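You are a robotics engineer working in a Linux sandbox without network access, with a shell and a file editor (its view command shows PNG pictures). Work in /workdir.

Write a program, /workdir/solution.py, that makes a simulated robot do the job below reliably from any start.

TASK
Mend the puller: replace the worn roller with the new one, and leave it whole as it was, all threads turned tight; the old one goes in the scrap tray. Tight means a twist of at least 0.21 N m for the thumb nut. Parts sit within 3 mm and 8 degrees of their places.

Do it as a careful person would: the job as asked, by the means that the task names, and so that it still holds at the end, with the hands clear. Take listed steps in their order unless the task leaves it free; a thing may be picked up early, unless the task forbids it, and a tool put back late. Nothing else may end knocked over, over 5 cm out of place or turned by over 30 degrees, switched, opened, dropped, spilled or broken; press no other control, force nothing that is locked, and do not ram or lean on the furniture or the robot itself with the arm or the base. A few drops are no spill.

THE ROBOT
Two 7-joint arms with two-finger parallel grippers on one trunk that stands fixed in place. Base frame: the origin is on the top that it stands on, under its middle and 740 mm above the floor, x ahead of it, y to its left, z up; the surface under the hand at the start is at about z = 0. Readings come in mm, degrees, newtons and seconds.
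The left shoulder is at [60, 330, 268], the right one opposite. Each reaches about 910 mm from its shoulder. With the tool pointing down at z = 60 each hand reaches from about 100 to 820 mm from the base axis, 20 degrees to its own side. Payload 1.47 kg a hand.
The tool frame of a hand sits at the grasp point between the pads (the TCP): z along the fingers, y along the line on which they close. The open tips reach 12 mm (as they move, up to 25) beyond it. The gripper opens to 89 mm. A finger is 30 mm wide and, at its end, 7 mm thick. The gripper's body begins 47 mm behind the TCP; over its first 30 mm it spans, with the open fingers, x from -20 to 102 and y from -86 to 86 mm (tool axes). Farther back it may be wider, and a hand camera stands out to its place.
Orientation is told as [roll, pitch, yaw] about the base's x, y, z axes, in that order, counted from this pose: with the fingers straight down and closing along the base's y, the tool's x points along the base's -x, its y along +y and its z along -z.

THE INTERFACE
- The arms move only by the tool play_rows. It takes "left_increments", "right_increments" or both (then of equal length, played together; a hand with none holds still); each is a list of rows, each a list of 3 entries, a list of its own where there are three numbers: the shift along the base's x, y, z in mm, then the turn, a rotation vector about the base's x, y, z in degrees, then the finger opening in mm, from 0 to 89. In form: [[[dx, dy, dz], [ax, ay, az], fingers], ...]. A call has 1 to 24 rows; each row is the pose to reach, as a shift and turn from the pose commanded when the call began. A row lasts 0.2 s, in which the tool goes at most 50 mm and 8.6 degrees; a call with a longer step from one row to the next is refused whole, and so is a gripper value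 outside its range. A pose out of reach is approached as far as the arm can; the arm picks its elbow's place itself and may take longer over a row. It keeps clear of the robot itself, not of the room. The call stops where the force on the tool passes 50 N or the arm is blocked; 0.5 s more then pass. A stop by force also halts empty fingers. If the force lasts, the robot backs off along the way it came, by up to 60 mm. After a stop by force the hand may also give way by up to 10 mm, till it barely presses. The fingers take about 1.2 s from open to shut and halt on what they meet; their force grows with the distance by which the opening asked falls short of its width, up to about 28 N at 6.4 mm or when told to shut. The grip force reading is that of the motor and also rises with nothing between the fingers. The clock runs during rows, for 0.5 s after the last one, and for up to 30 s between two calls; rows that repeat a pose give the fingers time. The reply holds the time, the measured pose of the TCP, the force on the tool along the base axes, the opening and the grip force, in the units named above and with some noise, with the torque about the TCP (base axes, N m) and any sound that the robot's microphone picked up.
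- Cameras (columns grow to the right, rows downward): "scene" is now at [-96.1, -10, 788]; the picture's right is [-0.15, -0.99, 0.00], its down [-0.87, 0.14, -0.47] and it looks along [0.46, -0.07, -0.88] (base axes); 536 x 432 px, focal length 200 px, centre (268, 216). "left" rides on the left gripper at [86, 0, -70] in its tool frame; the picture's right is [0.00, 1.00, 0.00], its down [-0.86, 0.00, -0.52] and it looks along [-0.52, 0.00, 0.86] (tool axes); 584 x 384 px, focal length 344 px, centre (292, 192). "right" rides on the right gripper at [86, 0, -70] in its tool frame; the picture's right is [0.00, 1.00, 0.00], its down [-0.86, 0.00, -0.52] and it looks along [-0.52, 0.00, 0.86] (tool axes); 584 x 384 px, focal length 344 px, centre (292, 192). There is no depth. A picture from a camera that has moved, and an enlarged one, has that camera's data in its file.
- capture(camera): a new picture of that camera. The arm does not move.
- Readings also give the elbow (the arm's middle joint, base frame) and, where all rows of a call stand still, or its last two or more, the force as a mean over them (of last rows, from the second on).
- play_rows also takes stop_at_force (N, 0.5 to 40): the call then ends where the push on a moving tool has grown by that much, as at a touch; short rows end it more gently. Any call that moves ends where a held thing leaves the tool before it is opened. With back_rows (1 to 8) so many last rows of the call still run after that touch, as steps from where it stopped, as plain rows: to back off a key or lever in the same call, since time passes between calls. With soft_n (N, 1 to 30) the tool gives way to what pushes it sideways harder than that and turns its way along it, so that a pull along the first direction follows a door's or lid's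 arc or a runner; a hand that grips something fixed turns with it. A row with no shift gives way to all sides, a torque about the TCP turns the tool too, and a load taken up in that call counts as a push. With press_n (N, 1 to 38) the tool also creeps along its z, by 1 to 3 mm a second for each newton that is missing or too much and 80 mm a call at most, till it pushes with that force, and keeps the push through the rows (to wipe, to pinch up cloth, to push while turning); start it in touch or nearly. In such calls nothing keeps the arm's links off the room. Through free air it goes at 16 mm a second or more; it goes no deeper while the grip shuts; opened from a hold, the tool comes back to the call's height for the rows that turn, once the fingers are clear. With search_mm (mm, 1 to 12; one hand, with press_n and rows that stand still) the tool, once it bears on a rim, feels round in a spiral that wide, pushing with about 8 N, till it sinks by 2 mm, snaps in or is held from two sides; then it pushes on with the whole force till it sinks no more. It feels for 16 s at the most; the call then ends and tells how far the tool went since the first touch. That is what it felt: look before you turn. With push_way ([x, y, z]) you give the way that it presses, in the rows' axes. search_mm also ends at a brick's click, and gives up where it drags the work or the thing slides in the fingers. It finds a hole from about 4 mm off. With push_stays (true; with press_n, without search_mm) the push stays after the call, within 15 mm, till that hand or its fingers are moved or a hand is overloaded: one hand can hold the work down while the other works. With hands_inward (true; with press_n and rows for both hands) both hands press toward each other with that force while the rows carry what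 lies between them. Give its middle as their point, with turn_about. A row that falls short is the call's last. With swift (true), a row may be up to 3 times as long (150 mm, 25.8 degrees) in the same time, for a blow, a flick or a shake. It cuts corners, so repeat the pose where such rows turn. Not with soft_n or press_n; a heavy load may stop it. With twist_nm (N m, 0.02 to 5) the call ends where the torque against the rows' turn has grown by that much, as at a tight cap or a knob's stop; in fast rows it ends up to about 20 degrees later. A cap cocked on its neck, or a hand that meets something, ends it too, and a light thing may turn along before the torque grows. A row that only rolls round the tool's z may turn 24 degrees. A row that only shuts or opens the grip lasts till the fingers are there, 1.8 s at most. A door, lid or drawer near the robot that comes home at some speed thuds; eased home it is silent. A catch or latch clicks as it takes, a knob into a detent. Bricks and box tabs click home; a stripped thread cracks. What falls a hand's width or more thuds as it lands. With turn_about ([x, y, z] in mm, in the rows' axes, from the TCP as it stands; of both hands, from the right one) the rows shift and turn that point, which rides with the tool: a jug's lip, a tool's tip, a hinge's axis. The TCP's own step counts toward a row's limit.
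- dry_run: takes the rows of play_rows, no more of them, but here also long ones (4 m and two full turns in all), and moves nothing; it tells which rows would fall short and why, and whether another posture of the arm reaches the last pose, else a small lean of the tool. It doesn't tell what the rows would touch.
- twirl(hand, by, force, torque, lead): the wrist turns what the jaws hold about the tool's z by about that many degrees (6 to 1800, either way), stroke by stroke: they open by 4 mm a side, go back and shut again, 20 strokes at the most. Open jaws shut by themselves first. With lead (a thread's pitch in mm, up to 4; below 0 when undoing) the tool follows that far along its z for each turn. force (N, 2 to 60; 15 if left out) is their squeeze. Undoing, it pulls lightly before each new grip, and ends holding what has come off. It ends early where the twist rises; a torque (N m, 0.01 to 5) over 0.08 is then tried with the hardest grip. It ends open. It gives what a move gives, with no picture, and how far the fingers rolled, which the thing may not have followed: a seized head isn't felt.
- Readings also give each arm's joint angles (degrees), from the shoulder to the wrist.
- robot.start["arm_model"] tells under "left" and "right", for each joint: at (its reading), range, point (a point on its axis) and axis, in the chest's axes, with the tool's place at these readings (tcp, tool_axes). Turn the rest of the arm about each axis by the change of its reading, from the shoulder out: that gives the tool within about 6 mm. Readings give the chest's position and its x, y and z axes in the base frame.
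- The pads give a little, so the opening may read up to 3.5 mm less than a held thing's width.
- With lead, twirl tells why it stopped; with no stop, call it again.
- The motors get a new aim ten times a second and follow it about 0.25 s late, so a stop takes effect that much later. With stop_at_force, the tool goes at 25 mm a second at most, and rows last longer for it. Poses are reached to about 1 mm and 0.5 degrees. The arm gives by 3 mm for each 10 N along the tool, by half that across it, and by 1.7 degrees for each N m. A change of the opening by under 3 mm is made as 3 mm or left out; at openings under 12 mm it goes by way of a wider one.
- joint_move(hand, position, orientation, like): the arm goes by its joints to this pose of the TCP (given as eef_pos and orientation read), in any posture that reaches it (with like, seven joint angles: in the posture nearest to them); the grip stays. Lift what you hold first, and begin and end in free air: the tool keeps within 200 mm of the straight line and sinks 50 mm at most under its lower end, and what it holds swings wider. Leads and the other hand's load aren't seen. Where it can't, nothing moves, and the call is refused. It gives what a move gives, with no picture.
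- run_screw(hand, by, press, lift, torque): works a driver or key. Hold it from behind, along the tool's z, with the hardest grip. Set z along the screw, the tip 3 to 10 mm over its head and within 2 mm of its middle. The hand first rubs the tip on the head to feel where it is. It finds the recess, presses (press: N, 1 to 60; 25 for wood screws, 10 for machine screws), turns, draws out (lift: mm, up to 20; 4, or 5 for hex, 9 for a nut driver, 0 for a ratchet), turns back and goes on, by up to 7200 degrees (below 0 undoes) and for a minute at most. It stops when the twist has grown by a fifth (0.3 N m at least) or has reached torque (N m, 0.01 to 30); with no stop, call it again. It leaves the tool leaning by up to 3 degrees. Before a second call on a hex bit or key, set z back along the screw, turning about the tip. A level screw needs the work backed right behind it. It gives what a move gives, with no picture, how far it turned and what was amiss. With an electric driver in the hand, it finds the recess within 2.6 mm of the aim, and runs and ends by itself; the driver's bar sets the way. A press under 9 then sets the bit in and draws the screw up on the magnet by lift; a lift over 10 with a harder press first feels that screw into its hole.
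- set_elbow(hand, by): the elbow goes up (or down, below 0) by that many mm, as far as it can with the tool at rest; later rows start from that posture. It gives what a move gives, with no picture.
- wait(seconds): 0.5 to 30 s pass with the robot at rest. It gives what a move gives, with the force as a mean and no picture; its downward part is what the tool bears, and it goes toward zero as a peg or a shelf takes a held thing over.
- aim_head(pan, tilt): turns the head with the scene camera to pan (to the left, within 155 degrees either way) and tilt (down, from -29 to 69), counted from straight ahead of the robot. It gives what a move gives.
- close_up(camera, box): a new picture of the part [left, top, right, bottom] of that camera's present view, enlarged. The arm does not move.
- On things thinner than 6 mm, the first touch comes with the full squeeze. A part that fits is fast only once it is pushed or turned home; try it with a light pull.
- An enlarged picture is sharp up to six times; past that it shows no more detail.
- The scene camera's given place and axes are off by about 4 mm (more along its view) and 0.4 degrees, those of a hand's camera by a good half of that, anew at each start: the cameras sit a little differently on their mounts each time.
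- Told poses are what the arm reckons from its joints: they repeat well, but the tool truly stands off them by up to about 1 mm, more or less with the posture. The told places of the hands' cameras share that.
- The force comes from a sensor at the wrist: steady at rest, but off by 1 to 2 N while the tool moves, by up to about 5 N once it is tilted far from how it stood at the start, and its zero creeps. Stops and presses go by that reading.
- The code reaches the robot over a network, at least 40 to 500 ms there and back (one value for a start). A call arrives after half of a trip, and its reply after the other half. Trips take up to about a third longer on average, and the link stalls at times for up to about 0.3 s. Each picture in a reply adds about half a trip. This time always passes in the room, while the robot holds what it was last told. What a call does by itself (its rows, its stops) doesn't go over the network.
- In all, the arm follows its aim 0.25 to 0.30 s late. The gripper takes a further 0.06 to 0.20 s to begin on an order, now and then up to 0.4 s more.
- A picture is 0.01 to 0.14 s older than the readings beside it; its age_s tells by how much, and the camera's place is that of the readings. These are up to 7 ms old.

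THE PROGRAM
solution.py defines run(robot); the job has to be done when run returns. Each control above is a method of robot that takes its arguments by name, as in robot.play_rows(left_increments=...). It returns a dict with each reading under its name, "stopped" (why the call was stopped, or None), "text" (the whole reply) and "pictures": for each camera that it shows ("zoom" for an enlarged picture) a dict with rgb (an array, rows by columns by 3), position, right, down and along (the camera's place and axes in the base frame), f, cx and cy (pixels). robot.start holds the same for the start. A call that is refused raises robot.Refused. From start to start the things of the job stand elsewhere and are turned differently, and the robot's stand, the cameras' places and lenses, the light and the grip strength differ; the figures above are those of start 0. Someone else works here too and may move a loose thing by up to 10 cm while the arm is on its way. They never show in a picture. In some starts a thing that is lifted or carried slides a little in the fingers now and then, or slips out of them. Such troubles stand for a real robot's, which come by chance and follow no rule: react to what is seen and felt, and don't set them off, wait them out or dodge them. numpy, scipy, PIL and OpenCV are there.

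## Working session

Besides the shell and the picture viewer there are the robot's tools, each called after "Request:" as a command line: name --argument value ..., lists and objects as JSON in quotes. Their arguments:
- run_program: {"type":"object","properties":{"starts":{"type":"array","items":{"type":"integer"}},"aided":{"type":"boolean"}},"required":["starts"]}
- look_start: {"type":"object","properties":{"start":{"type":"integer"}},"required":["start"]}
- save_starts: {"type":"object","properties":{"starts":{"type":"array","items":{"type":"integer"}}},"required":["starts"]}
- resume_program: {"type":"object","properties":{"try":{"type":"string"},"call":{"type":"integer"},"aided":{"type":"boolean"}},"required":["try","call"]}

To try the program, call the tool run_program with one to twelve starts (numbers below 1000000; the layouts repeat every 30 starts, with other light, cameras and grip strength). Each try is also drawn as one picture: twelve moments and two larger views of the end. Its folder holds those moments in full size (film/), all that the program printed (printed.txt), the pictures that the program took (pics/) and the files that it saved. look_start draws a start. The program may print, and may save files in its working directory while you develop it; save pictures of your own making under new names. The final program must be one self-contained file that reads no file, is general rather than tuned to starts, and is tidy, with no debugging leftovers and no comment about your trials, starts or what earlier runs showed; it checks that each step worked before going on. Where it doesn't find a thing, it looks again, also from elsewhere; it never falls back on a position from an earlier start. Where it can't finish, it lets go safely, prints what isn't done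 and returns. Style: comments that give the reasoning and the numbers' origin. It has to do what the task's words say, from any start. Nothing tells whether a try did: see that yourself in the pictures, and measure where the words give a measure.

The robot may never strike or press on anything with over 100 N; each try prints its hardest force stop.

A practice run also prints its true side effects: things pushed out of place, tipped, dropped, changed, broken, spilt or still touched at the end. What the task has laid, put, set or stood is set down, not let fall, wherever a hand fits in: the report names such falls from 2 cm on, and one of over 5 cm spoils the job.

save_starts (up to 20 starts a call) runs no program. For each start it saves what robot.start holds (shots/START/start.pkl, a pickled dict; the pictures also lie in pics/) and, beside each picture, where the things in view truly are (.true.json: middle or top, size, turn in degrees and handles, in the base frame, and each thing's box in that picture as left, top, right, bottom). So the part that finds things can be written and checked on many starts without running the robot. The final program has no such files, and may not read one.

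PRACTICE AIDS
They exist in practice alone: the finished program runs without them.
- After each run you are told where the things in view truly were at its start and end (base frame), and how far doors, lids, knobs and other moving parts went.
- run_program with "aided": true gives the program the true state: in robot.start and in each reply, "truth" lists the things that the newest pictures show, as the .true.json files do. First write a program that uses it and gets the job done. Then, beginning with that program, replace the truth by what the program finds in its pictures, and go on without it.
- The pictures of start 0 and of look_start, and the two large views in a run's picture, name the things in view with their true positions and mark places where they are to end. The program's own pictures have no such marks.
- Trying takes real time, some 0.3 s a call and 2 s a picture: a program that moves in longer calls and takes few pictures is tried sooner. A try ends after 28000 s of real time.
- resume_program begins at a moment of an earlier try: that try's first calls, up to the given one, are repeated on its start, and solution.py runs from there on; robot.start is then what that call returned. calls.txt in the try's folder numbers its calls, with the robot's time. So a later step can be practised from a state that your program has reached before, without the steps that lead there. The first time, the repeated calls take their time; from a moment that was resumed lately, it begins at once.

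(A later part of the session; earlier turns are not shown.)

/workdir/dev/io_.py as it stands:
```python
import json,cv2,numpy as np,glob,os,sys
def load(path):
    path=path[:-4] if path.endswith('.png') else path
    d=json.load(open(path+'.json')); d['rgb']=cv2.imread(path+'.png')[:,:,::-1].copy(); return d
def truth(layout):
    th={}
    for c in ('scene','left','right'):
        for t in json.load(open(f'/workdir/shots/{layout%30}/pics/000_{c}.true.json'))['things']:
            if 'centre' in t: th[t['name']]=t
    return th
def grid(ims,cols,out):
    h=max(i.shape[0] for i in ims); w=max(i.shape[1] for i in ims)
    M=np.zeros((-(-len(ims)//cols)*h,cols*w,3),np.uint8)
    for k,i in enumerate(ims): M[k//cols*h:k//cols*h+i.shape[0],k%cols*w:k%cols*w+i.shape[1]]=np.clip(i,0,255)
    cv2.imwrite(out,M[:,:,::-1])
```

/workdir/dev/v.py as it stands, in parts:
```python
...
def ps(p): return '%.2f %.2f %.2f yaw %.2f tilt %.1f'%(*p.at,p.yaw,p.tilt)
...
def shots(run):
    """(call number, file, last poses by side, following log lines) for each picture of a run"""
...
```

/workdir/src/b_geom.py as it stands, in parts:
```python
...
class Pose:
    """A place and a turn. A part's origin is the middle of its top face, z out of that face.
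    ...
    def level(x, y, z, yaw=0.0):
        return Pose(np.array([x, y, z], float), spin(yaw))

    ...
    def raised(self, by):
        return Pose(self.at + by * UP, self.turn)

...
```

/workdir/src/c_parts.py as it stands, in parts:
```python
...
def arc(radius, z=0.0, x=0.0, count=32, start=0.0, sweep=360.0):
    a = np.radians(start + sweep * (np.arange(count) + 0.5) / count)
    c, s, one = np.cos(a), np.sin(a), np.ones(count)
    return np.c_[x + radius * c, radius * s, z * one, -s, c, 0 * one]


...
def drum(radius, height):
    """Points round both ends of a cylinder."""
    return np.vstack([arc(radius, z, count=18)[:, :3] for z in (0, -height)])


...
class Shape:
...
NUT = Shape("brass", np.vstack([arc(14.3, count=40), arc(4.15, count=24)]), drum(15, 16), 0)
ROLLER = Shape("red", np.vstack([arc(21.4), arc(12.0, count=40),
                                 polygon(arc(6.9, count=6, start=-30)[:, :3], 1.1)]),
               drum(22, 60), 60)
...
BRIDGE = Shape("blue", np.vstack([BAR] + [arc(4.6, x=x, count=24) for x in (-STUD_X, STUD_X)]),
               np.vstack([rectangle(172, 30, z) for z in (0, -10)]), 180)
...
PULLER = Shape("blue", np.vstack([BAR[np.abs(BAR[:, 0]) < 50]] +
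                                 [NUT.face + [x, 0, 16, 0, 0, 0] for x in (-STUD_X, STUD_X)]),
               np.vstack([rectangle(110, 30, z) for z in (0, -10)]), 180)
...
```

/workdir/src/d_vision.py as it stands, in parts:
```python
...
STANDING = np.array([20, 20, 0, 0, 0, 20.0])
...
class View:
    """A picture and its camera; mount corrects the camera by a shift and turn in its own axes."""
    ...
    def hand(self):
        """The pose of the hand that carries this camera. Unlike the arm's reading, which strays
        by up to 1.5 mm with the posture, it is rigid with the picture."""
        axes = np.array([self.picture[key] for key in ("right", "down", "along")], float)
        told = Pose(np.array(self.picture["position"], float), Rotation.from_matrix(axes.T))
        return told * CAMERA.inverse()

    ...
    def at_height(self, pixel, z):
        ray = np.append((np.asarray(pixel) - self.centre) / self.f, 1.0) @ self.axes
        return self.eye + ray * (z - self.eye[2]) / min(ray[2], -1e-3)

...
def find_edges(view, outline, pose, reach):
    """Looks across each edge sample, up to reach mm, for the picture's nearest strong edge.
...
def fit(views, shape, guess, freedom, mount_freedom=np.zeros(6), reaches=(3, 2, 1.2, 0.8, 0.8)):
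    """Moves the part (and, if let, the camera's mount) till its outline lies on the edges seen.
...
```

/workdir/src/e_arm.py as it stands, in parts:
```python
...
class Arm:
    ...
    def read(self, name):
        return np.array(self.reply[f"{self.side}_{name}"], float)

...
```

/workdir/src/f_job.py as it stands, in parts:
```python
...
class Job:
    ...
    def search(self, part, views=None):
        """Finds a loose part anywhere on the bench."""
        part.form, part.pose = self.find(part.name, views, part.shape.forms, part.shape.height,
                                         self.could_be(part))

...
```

View /tmp/m.png

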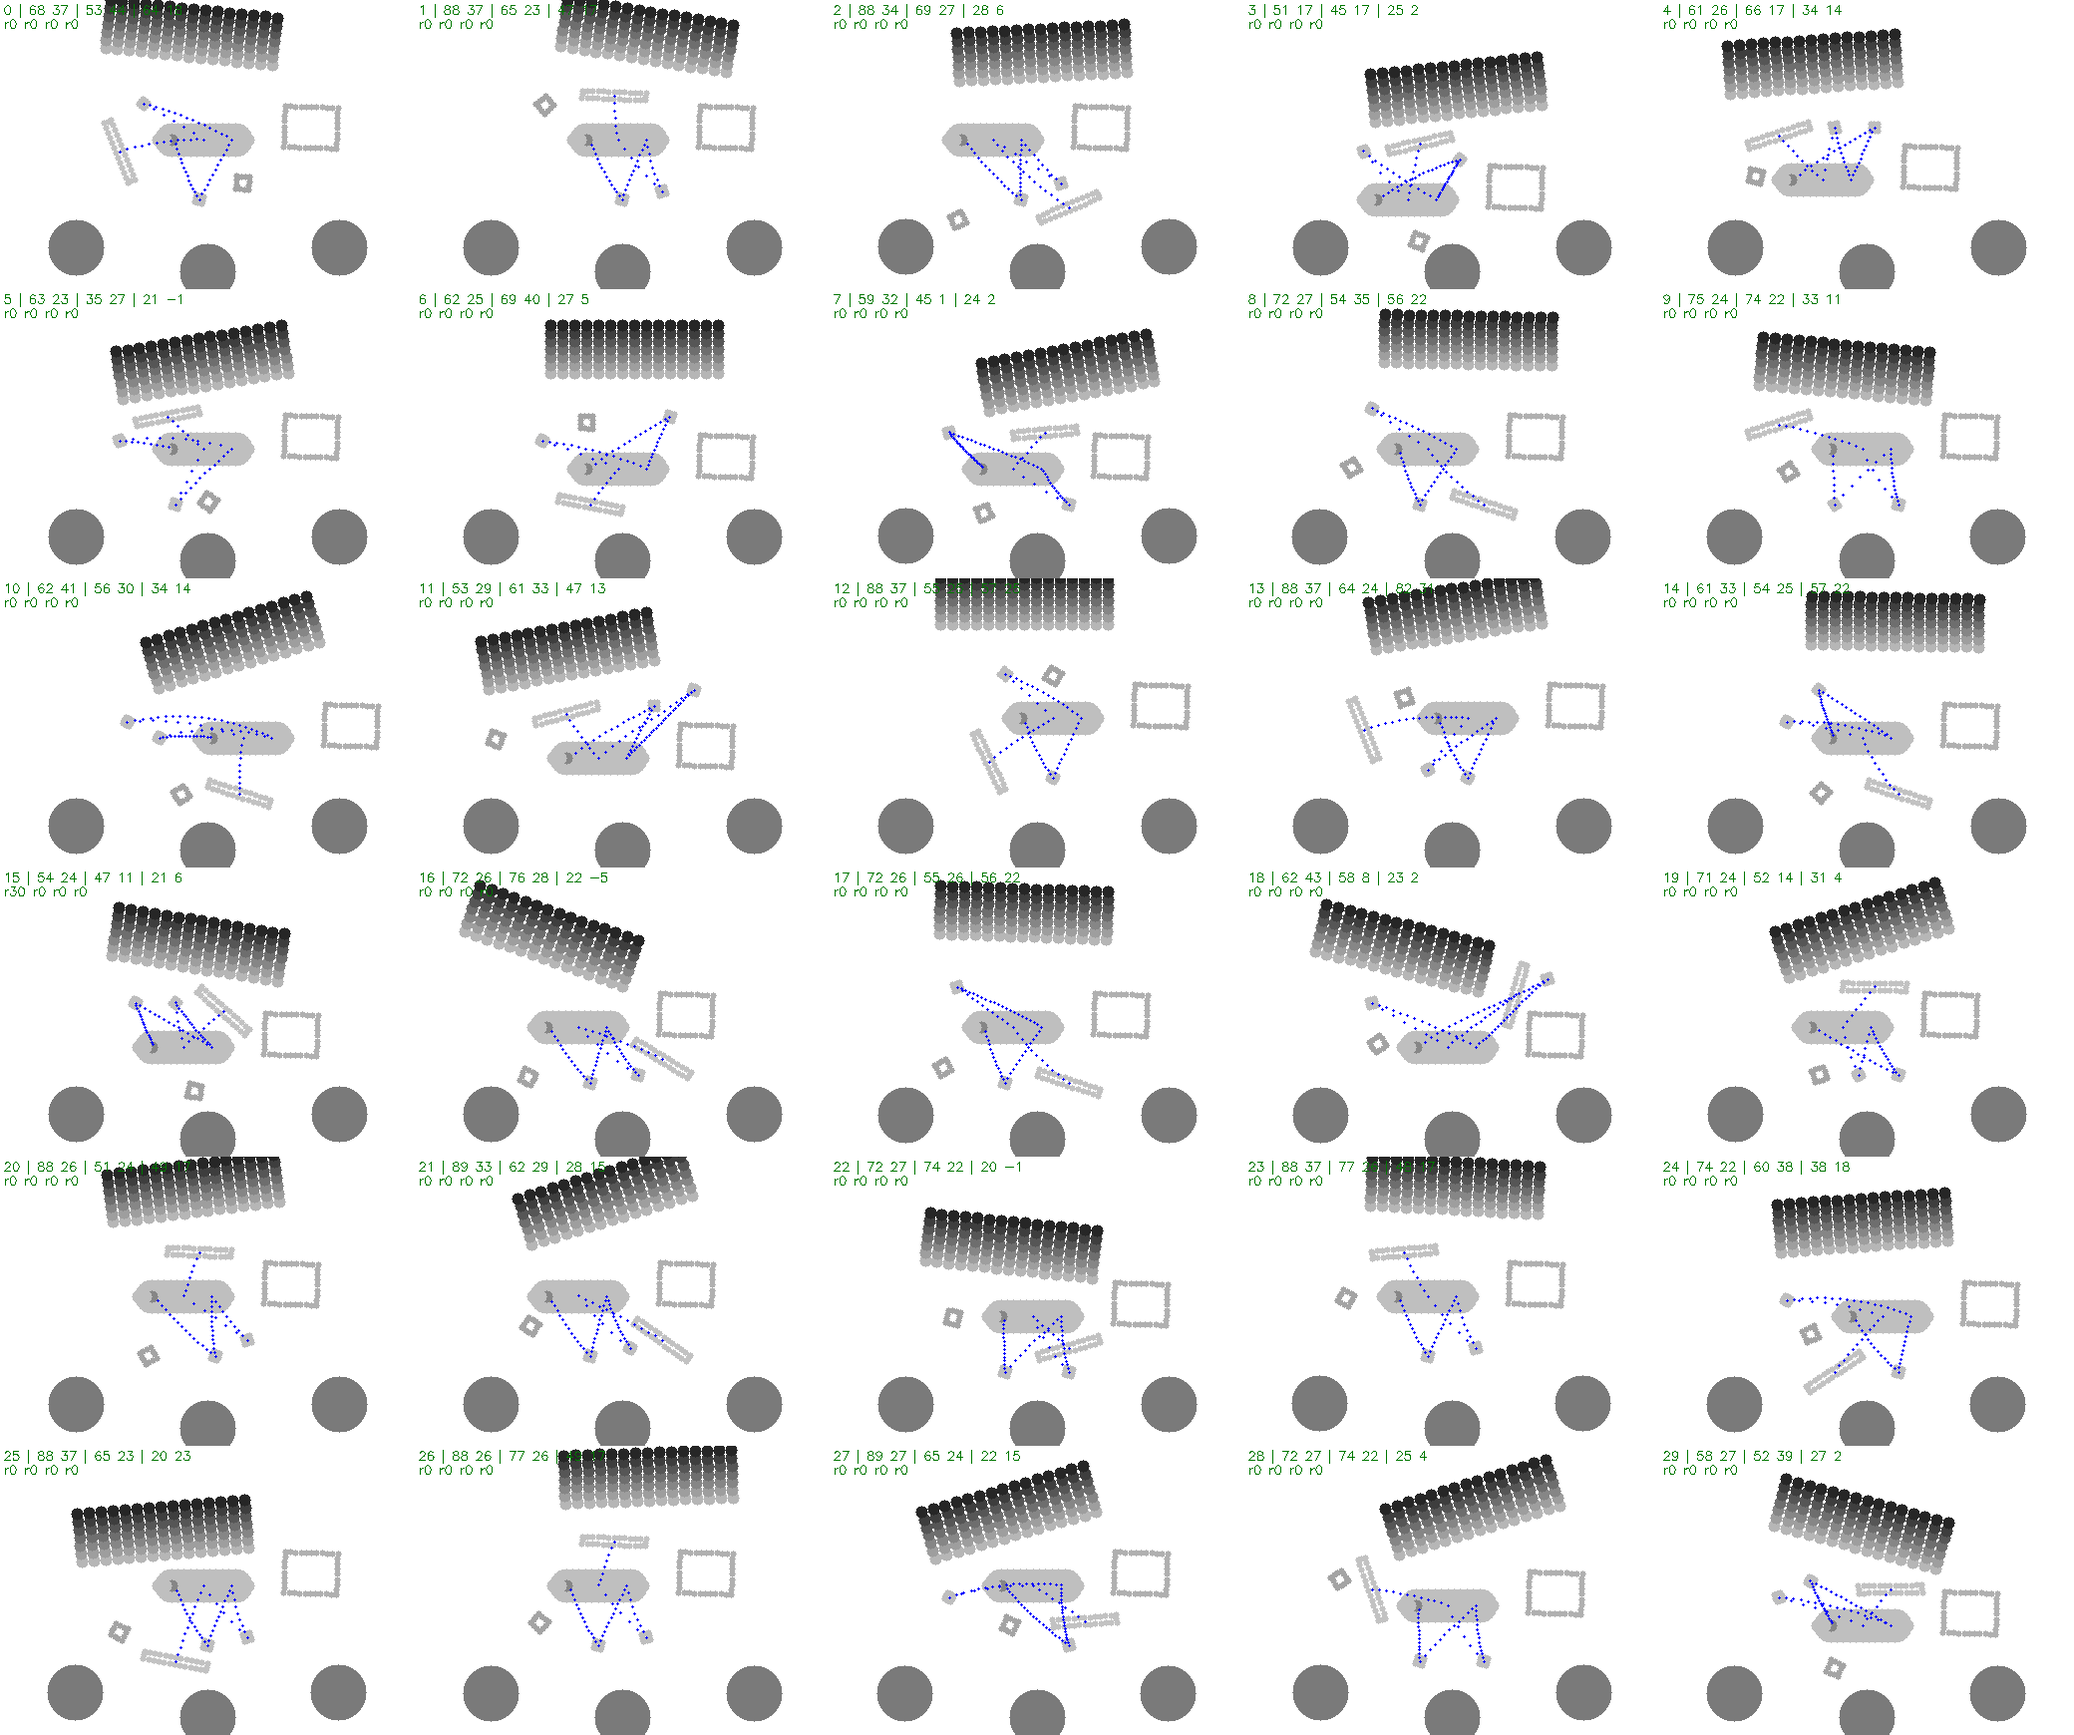

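```bash
cd /workdir; cat > /tmp/t.py <<'E'
exec(open('/workdir/dev/v.py').read())
from scipy.optimize import minimize
def mount_of(run):
    l=[l for l in open(R+run+'/log.txt') if 'fit PULLER' in l and '[' in l][-1]
    return np.array([float(v) for v in re.search(r'\[(.*)\]',l).group(1).split()])
# collar
run='019_start6'; m=mount_of(run)
for n,f,last,ls in shots(run):
    if n in (265,):
        v=View(load(f),m)
        best=[]
        for r in (8.4,8.6,8.8,9.0):
          for d in (3.5,4,4.5,5,5.5,6):
            for Rr in (14.3,14.6,15):
              sh=Shape('brass',np.vstack([arc(r),arc(4.15,count=24),arc(Rr,-d,count=40)]),drum(15,16),0)
              p,_,q=fit([v],sh,Pose.level(339,-20,16),STANDING,reaches=(3,2,1,.5,.3,.3)); best.append((round(q,2),r,d,Rr,ps(p)))
        print(n,*sorted(best)[::-1][:5],sep='\n')
# in-hand z scatter
S=np.array([3,1,5,0,0,10.])
for run in ('019_start1','019_start4','019_start5','019_start16','019_start3'):
    m=mount_of(run); out=[]
    for n,f,last,ls in shots(run):
        t=' '.join(ls)
        if '<< in_hand' in t:
            g=re.search(r'fit (\w+) <(\S+) (\S+) (\S+) y(\S+) t\S+> q(\S+)',t)
            sh={'NUT':NUT,'ROLLER':ROLLER,'BRIDGE':BRIDGE}[g.group(1)]; p0=Pose.level(*map(float,g.groups()[1:5]))
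            v=View(load(f),m)
            p,_,q=max([fit([v],sh,p0.raised(-d),S) for d in ((0,) if float(g.group(6))>.7 else (0,3,6,9))],key=lambda r:r[2])
            d=v.hand.turn.inv().apply(p.at-p0.at)
            out.append('%s%s dx%.1f dz%.1f q%s>%.2f'%(g.group(1)[0],'b' if p0.at[2]<70 else 'a',d[0],d[2],g.group(6),q))
    print(run,' | '.join(out))
E
python /tmp/t.py
```

```text
265
(np.float64(0.96), 9.0, 5, 14.6, '339.55 -19.56 16.00 yaw 1.20 tilt 0.0')
(np.float64(0.81), 9.0, 4.5, 14.3, '339.58 -19.53 16.00 yaw -3.12 tilt 0.0')
(np.float64(0.79), 9.0, 5.5, 14.3, '339.56 -19.55 16.00 yaw -2.70 tilt 0.0')
(np.float64(0.77), 9.0, 5.5, 15, '339.57 -19.55 16.00 yaw -3.17 tilt 0.0')
(np.float64(0.77), 9.0, 5, 14.3, '339.58 -19.54 16.00 yaw -8.89 tilt 0.0')
019_start1 Rb dx-0.4 dz0.3 q0.87>0.88 | Ra dx-0.4 dz0.3 q0.88>0.90 | Rb dx-0.8 dz0.6 q0.86>0.84 | Ra dx-0.8 dz0.7 q0.86>0.86 | Rb dx-0.4 dz0.3 q0.87>0.88 | Ra dx-0.4 dz0.4 q0.87>0.85 | Bb dx-0.1 dz0.2 q1.00>1.00 | Ba dx-0.1 dz0.2 q0.99>0.99 | Nb dx1.2 dz-1.1 q0.95>0.94 | Nb dx1.5 dz-1.4 q0.92>0.91 | Na dx1.4 dz-1.3 q0.91>0.95 | Nb dx1.6 dz-1.5 q0.88>0.95 | Na dx1.7 dz-1.6 q0.89>0.92 | Nb dx1.2 dz-1.1 q0.98>1.00 | Na dx1.3 dz-1.3 q0.98>0.98
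019_start4 Rb dx-0.4 dz0.3 q0.89>0.88 | Rb dx-0.3 dz0.2 q0.88>0.86 | Ra dx-1.2 dz-3.8 q0.27>0.91 | Rb dx0.0 dz-0.0 q0.87>0.89 | Ra dx-0.5 dz-4.6 q0.19>0.88 | Rb dx-0.3 dz0.2 q0.87>0.86 | Ra dx-1.5 dz-8.2 q0.29>0.89 | Rb dx-0.1 dz0.1 q0.85>0.86 | Ra dx-0.2 dz0.1 q0.87>0.86 | Bb dx-0.1 dz0.1 q1.00>1.00 | Ba dx0.7 dz-1.8 q0.88>0.95 | Nb dx1.5 dz-1.4 q0.97>0.95 | Na dx1.7 dz-1.6 q0.97>0.95 | Nb dx1.8 dz-1.7 q0.97>0.86 | Nb dx1.8 dz-1.7 q0.84>0.89 | Na dx2.1 dz-2.0 q0.88>0.97
019_start5 Rb dx-0.6 dz0.5 q0.88>0.83 | Ra dx-0.9 dz0.7 q0.87>0.86 | Bb dx-0.1 dz0.3 q1.00>0.99 | Ba dx-0.1 dz0.1 q0.95>0.95 | Nb dx1.4 dz-1.4 q1.00>1.00 | Na dx1.4 dz-1.4 q0.98>0.97 | Nb dx1.3 dz-1.2 q1.00>1.00 | Na dx1.6 dz-1.5 q0.97>0.97
019_start16 Rb dx-0.5 dz0.4 q0.85>0.83 | Ra dx-0.9 dz0.8 q0.91>0.88 | Bb dx-0.1 dz0.3 q0.99>1.00 | Bb dx-0.0 dz0.1 q0.98>0.99 | Ba dx-0.1 dz0.2 q0.96>0.97 | Nb dx1.3 dz-1.3 q0.98>1.00 | Na dx1.3 dz-1.3 q0.95>0.95 | Nb dx1.2 dz-1.2 q0.95>0.92 | Na dx1.2 dz-1.2 q0.88>0.94
019_start3 Rb dx-0.2 dz0.1 q0.89>0.90 | Ra dx-0.5 dz0.4 q0.91>0.92 | Bb dx-0.1 dz0.2 q1.00>1.00 | Ba dx-0.1 dz0.1 q0.98>0.98 | Nb dx1.6 dz-1.6 q1.00>0.98 | Na dx1.5 dz-1.5 q0.91>0.95 | Nb dx1.6 dz-1.5 q0.92>0.86 | Na dx1.5 dz-1.5 q0.84>0.91
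```

```bash
cd /workdir; cat > /tmp/t.py <<'E'
exec(open('/workdir/dev/v.py').read())
def mount_of(run):
    l=[l for l in open(R+run+'/log.txt') if 'fit PULLER' in l and '[' in l][-1]
    return np.array([float(v) for v in re.search(r'\[(.*)\]',l).group(1).split()])
for run in ('019_start1','019_start4','019_start5','019_start16','019_start3'):
    m=mount_of(run); out=[]
    for n,f,last,ls in shots(run):
        t=' '.join(ls)
        if '<< in_hand' in t:
            g=re.search(r'fit (\w+) <(\S+) (\S+) (\S+) y(\S+) t\S+> q(\S+)',t)
            p0=Pose.level(*map(float,g.groups()[1:5]))
            if p0.at[2]>70 or g.group(1)=='BRIDGE': continue
            v=View(load(f),m); s=g.group(1)[0]
            for r in ((14.3,4.15) if s=='N' else (21.4,12)):
                o=arc(r,count=60); px,ac,ok=find_edges(v,o,p0,0.8)
                P=np.array([v.at_height(p,p0.at[2])[:2] for p in px[ok]])
                w=np.ones(len(P))
                for _ in range(6):
                    c=np.linalg.lstsq(np.c_[2*P,np.ones(len(P))]*w[:,None],(P**2).sum(1)*w,rcond=None)[0]; rr=np.sqrt(c[2]+c[:2]@c[:2]); e=np.linalg.norm(P-c[:2],axis=1)-rr; w=1/(1+(e/0.08)**2)
                out.append('%s r%.2f d%s'%(s,rr,np.round(v.hand.turn.inv().apply([*(c[:2]-p0.at[:2]),0])[:2],1)))
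    print(run,' | '.join(out))
E
python /tmp/t.py
```

```text
019_start1 R r21.06 d[-0.4 -0.1] | R r12.05 d[ 0. -0.] | R r20.98 d[-0.6  0. ] | R r12.12 d[0.1 0. ] | R r20.90 d[-0.6 -0.1] | R r12.06 d[ 0. -0.] | N r14.09 d[-0.  0.] | N r4.16 d[0. 0.] | N r14.05 d[0. 0.] | N r4.15 d[0. 0.] | N r14.04 d[0. 0.] | N r4.14 d[0. 0.] | N r14.09 d[0. 0.] | N r4.15 d[0. 0.]
019_start4 R r21.09 d[-0.4  0. ] | R r12.05 d[0. 0.] | R r21.04 d[-0.4  0. ] | R r12.04 d[ 0. -0.] | R r21.03 d[-0.4  0. ] | R r11.99 d[-0. -0.] | R r21.03 d[-0.4  0. ] | R r12.02 d[-0.  0.] | R r21.01 d[-0.4  0.1] | R r12.01 d[-0.  0.] | N r14.05 d[0. 0.] | N r4.13 d[-0.  0.] | N r13.99 d[-0.  0.] | N r4.12 d[-0.  0.] | N r13.99 d[-0. -0.] | N r4.13 d[ 0. -0.]
019_start5 R r20.90 d[-0.6 -0. ] | R r12.11 d[ 0.1 -0. ] | N r14.04 d[ 0. -0.] | N r4.13 d[0. 0.] | N r14.07 d[-0.  0.] | N r4.11 d[0. 0.]
019_start16 R r20.87 d[-0.6 -0. ] | R r12.08 d[ 0. -0.] | N r14.06 d[-0.  0.] | N r4.16 d[-0.  0.] | N r14.08 d[-0. -0.] | N r4.14 d[ 0. -0.]
019_start3 R r21.06 d[-0.3 -0.1] | R r12.02 d[ 0. -0.] | N r14.03 d[-0. -0.] | N r4.13 d[-0. -0.] | N r14.04 d[ 0. -0.] | N r4.14 d[-0. -0.]
```

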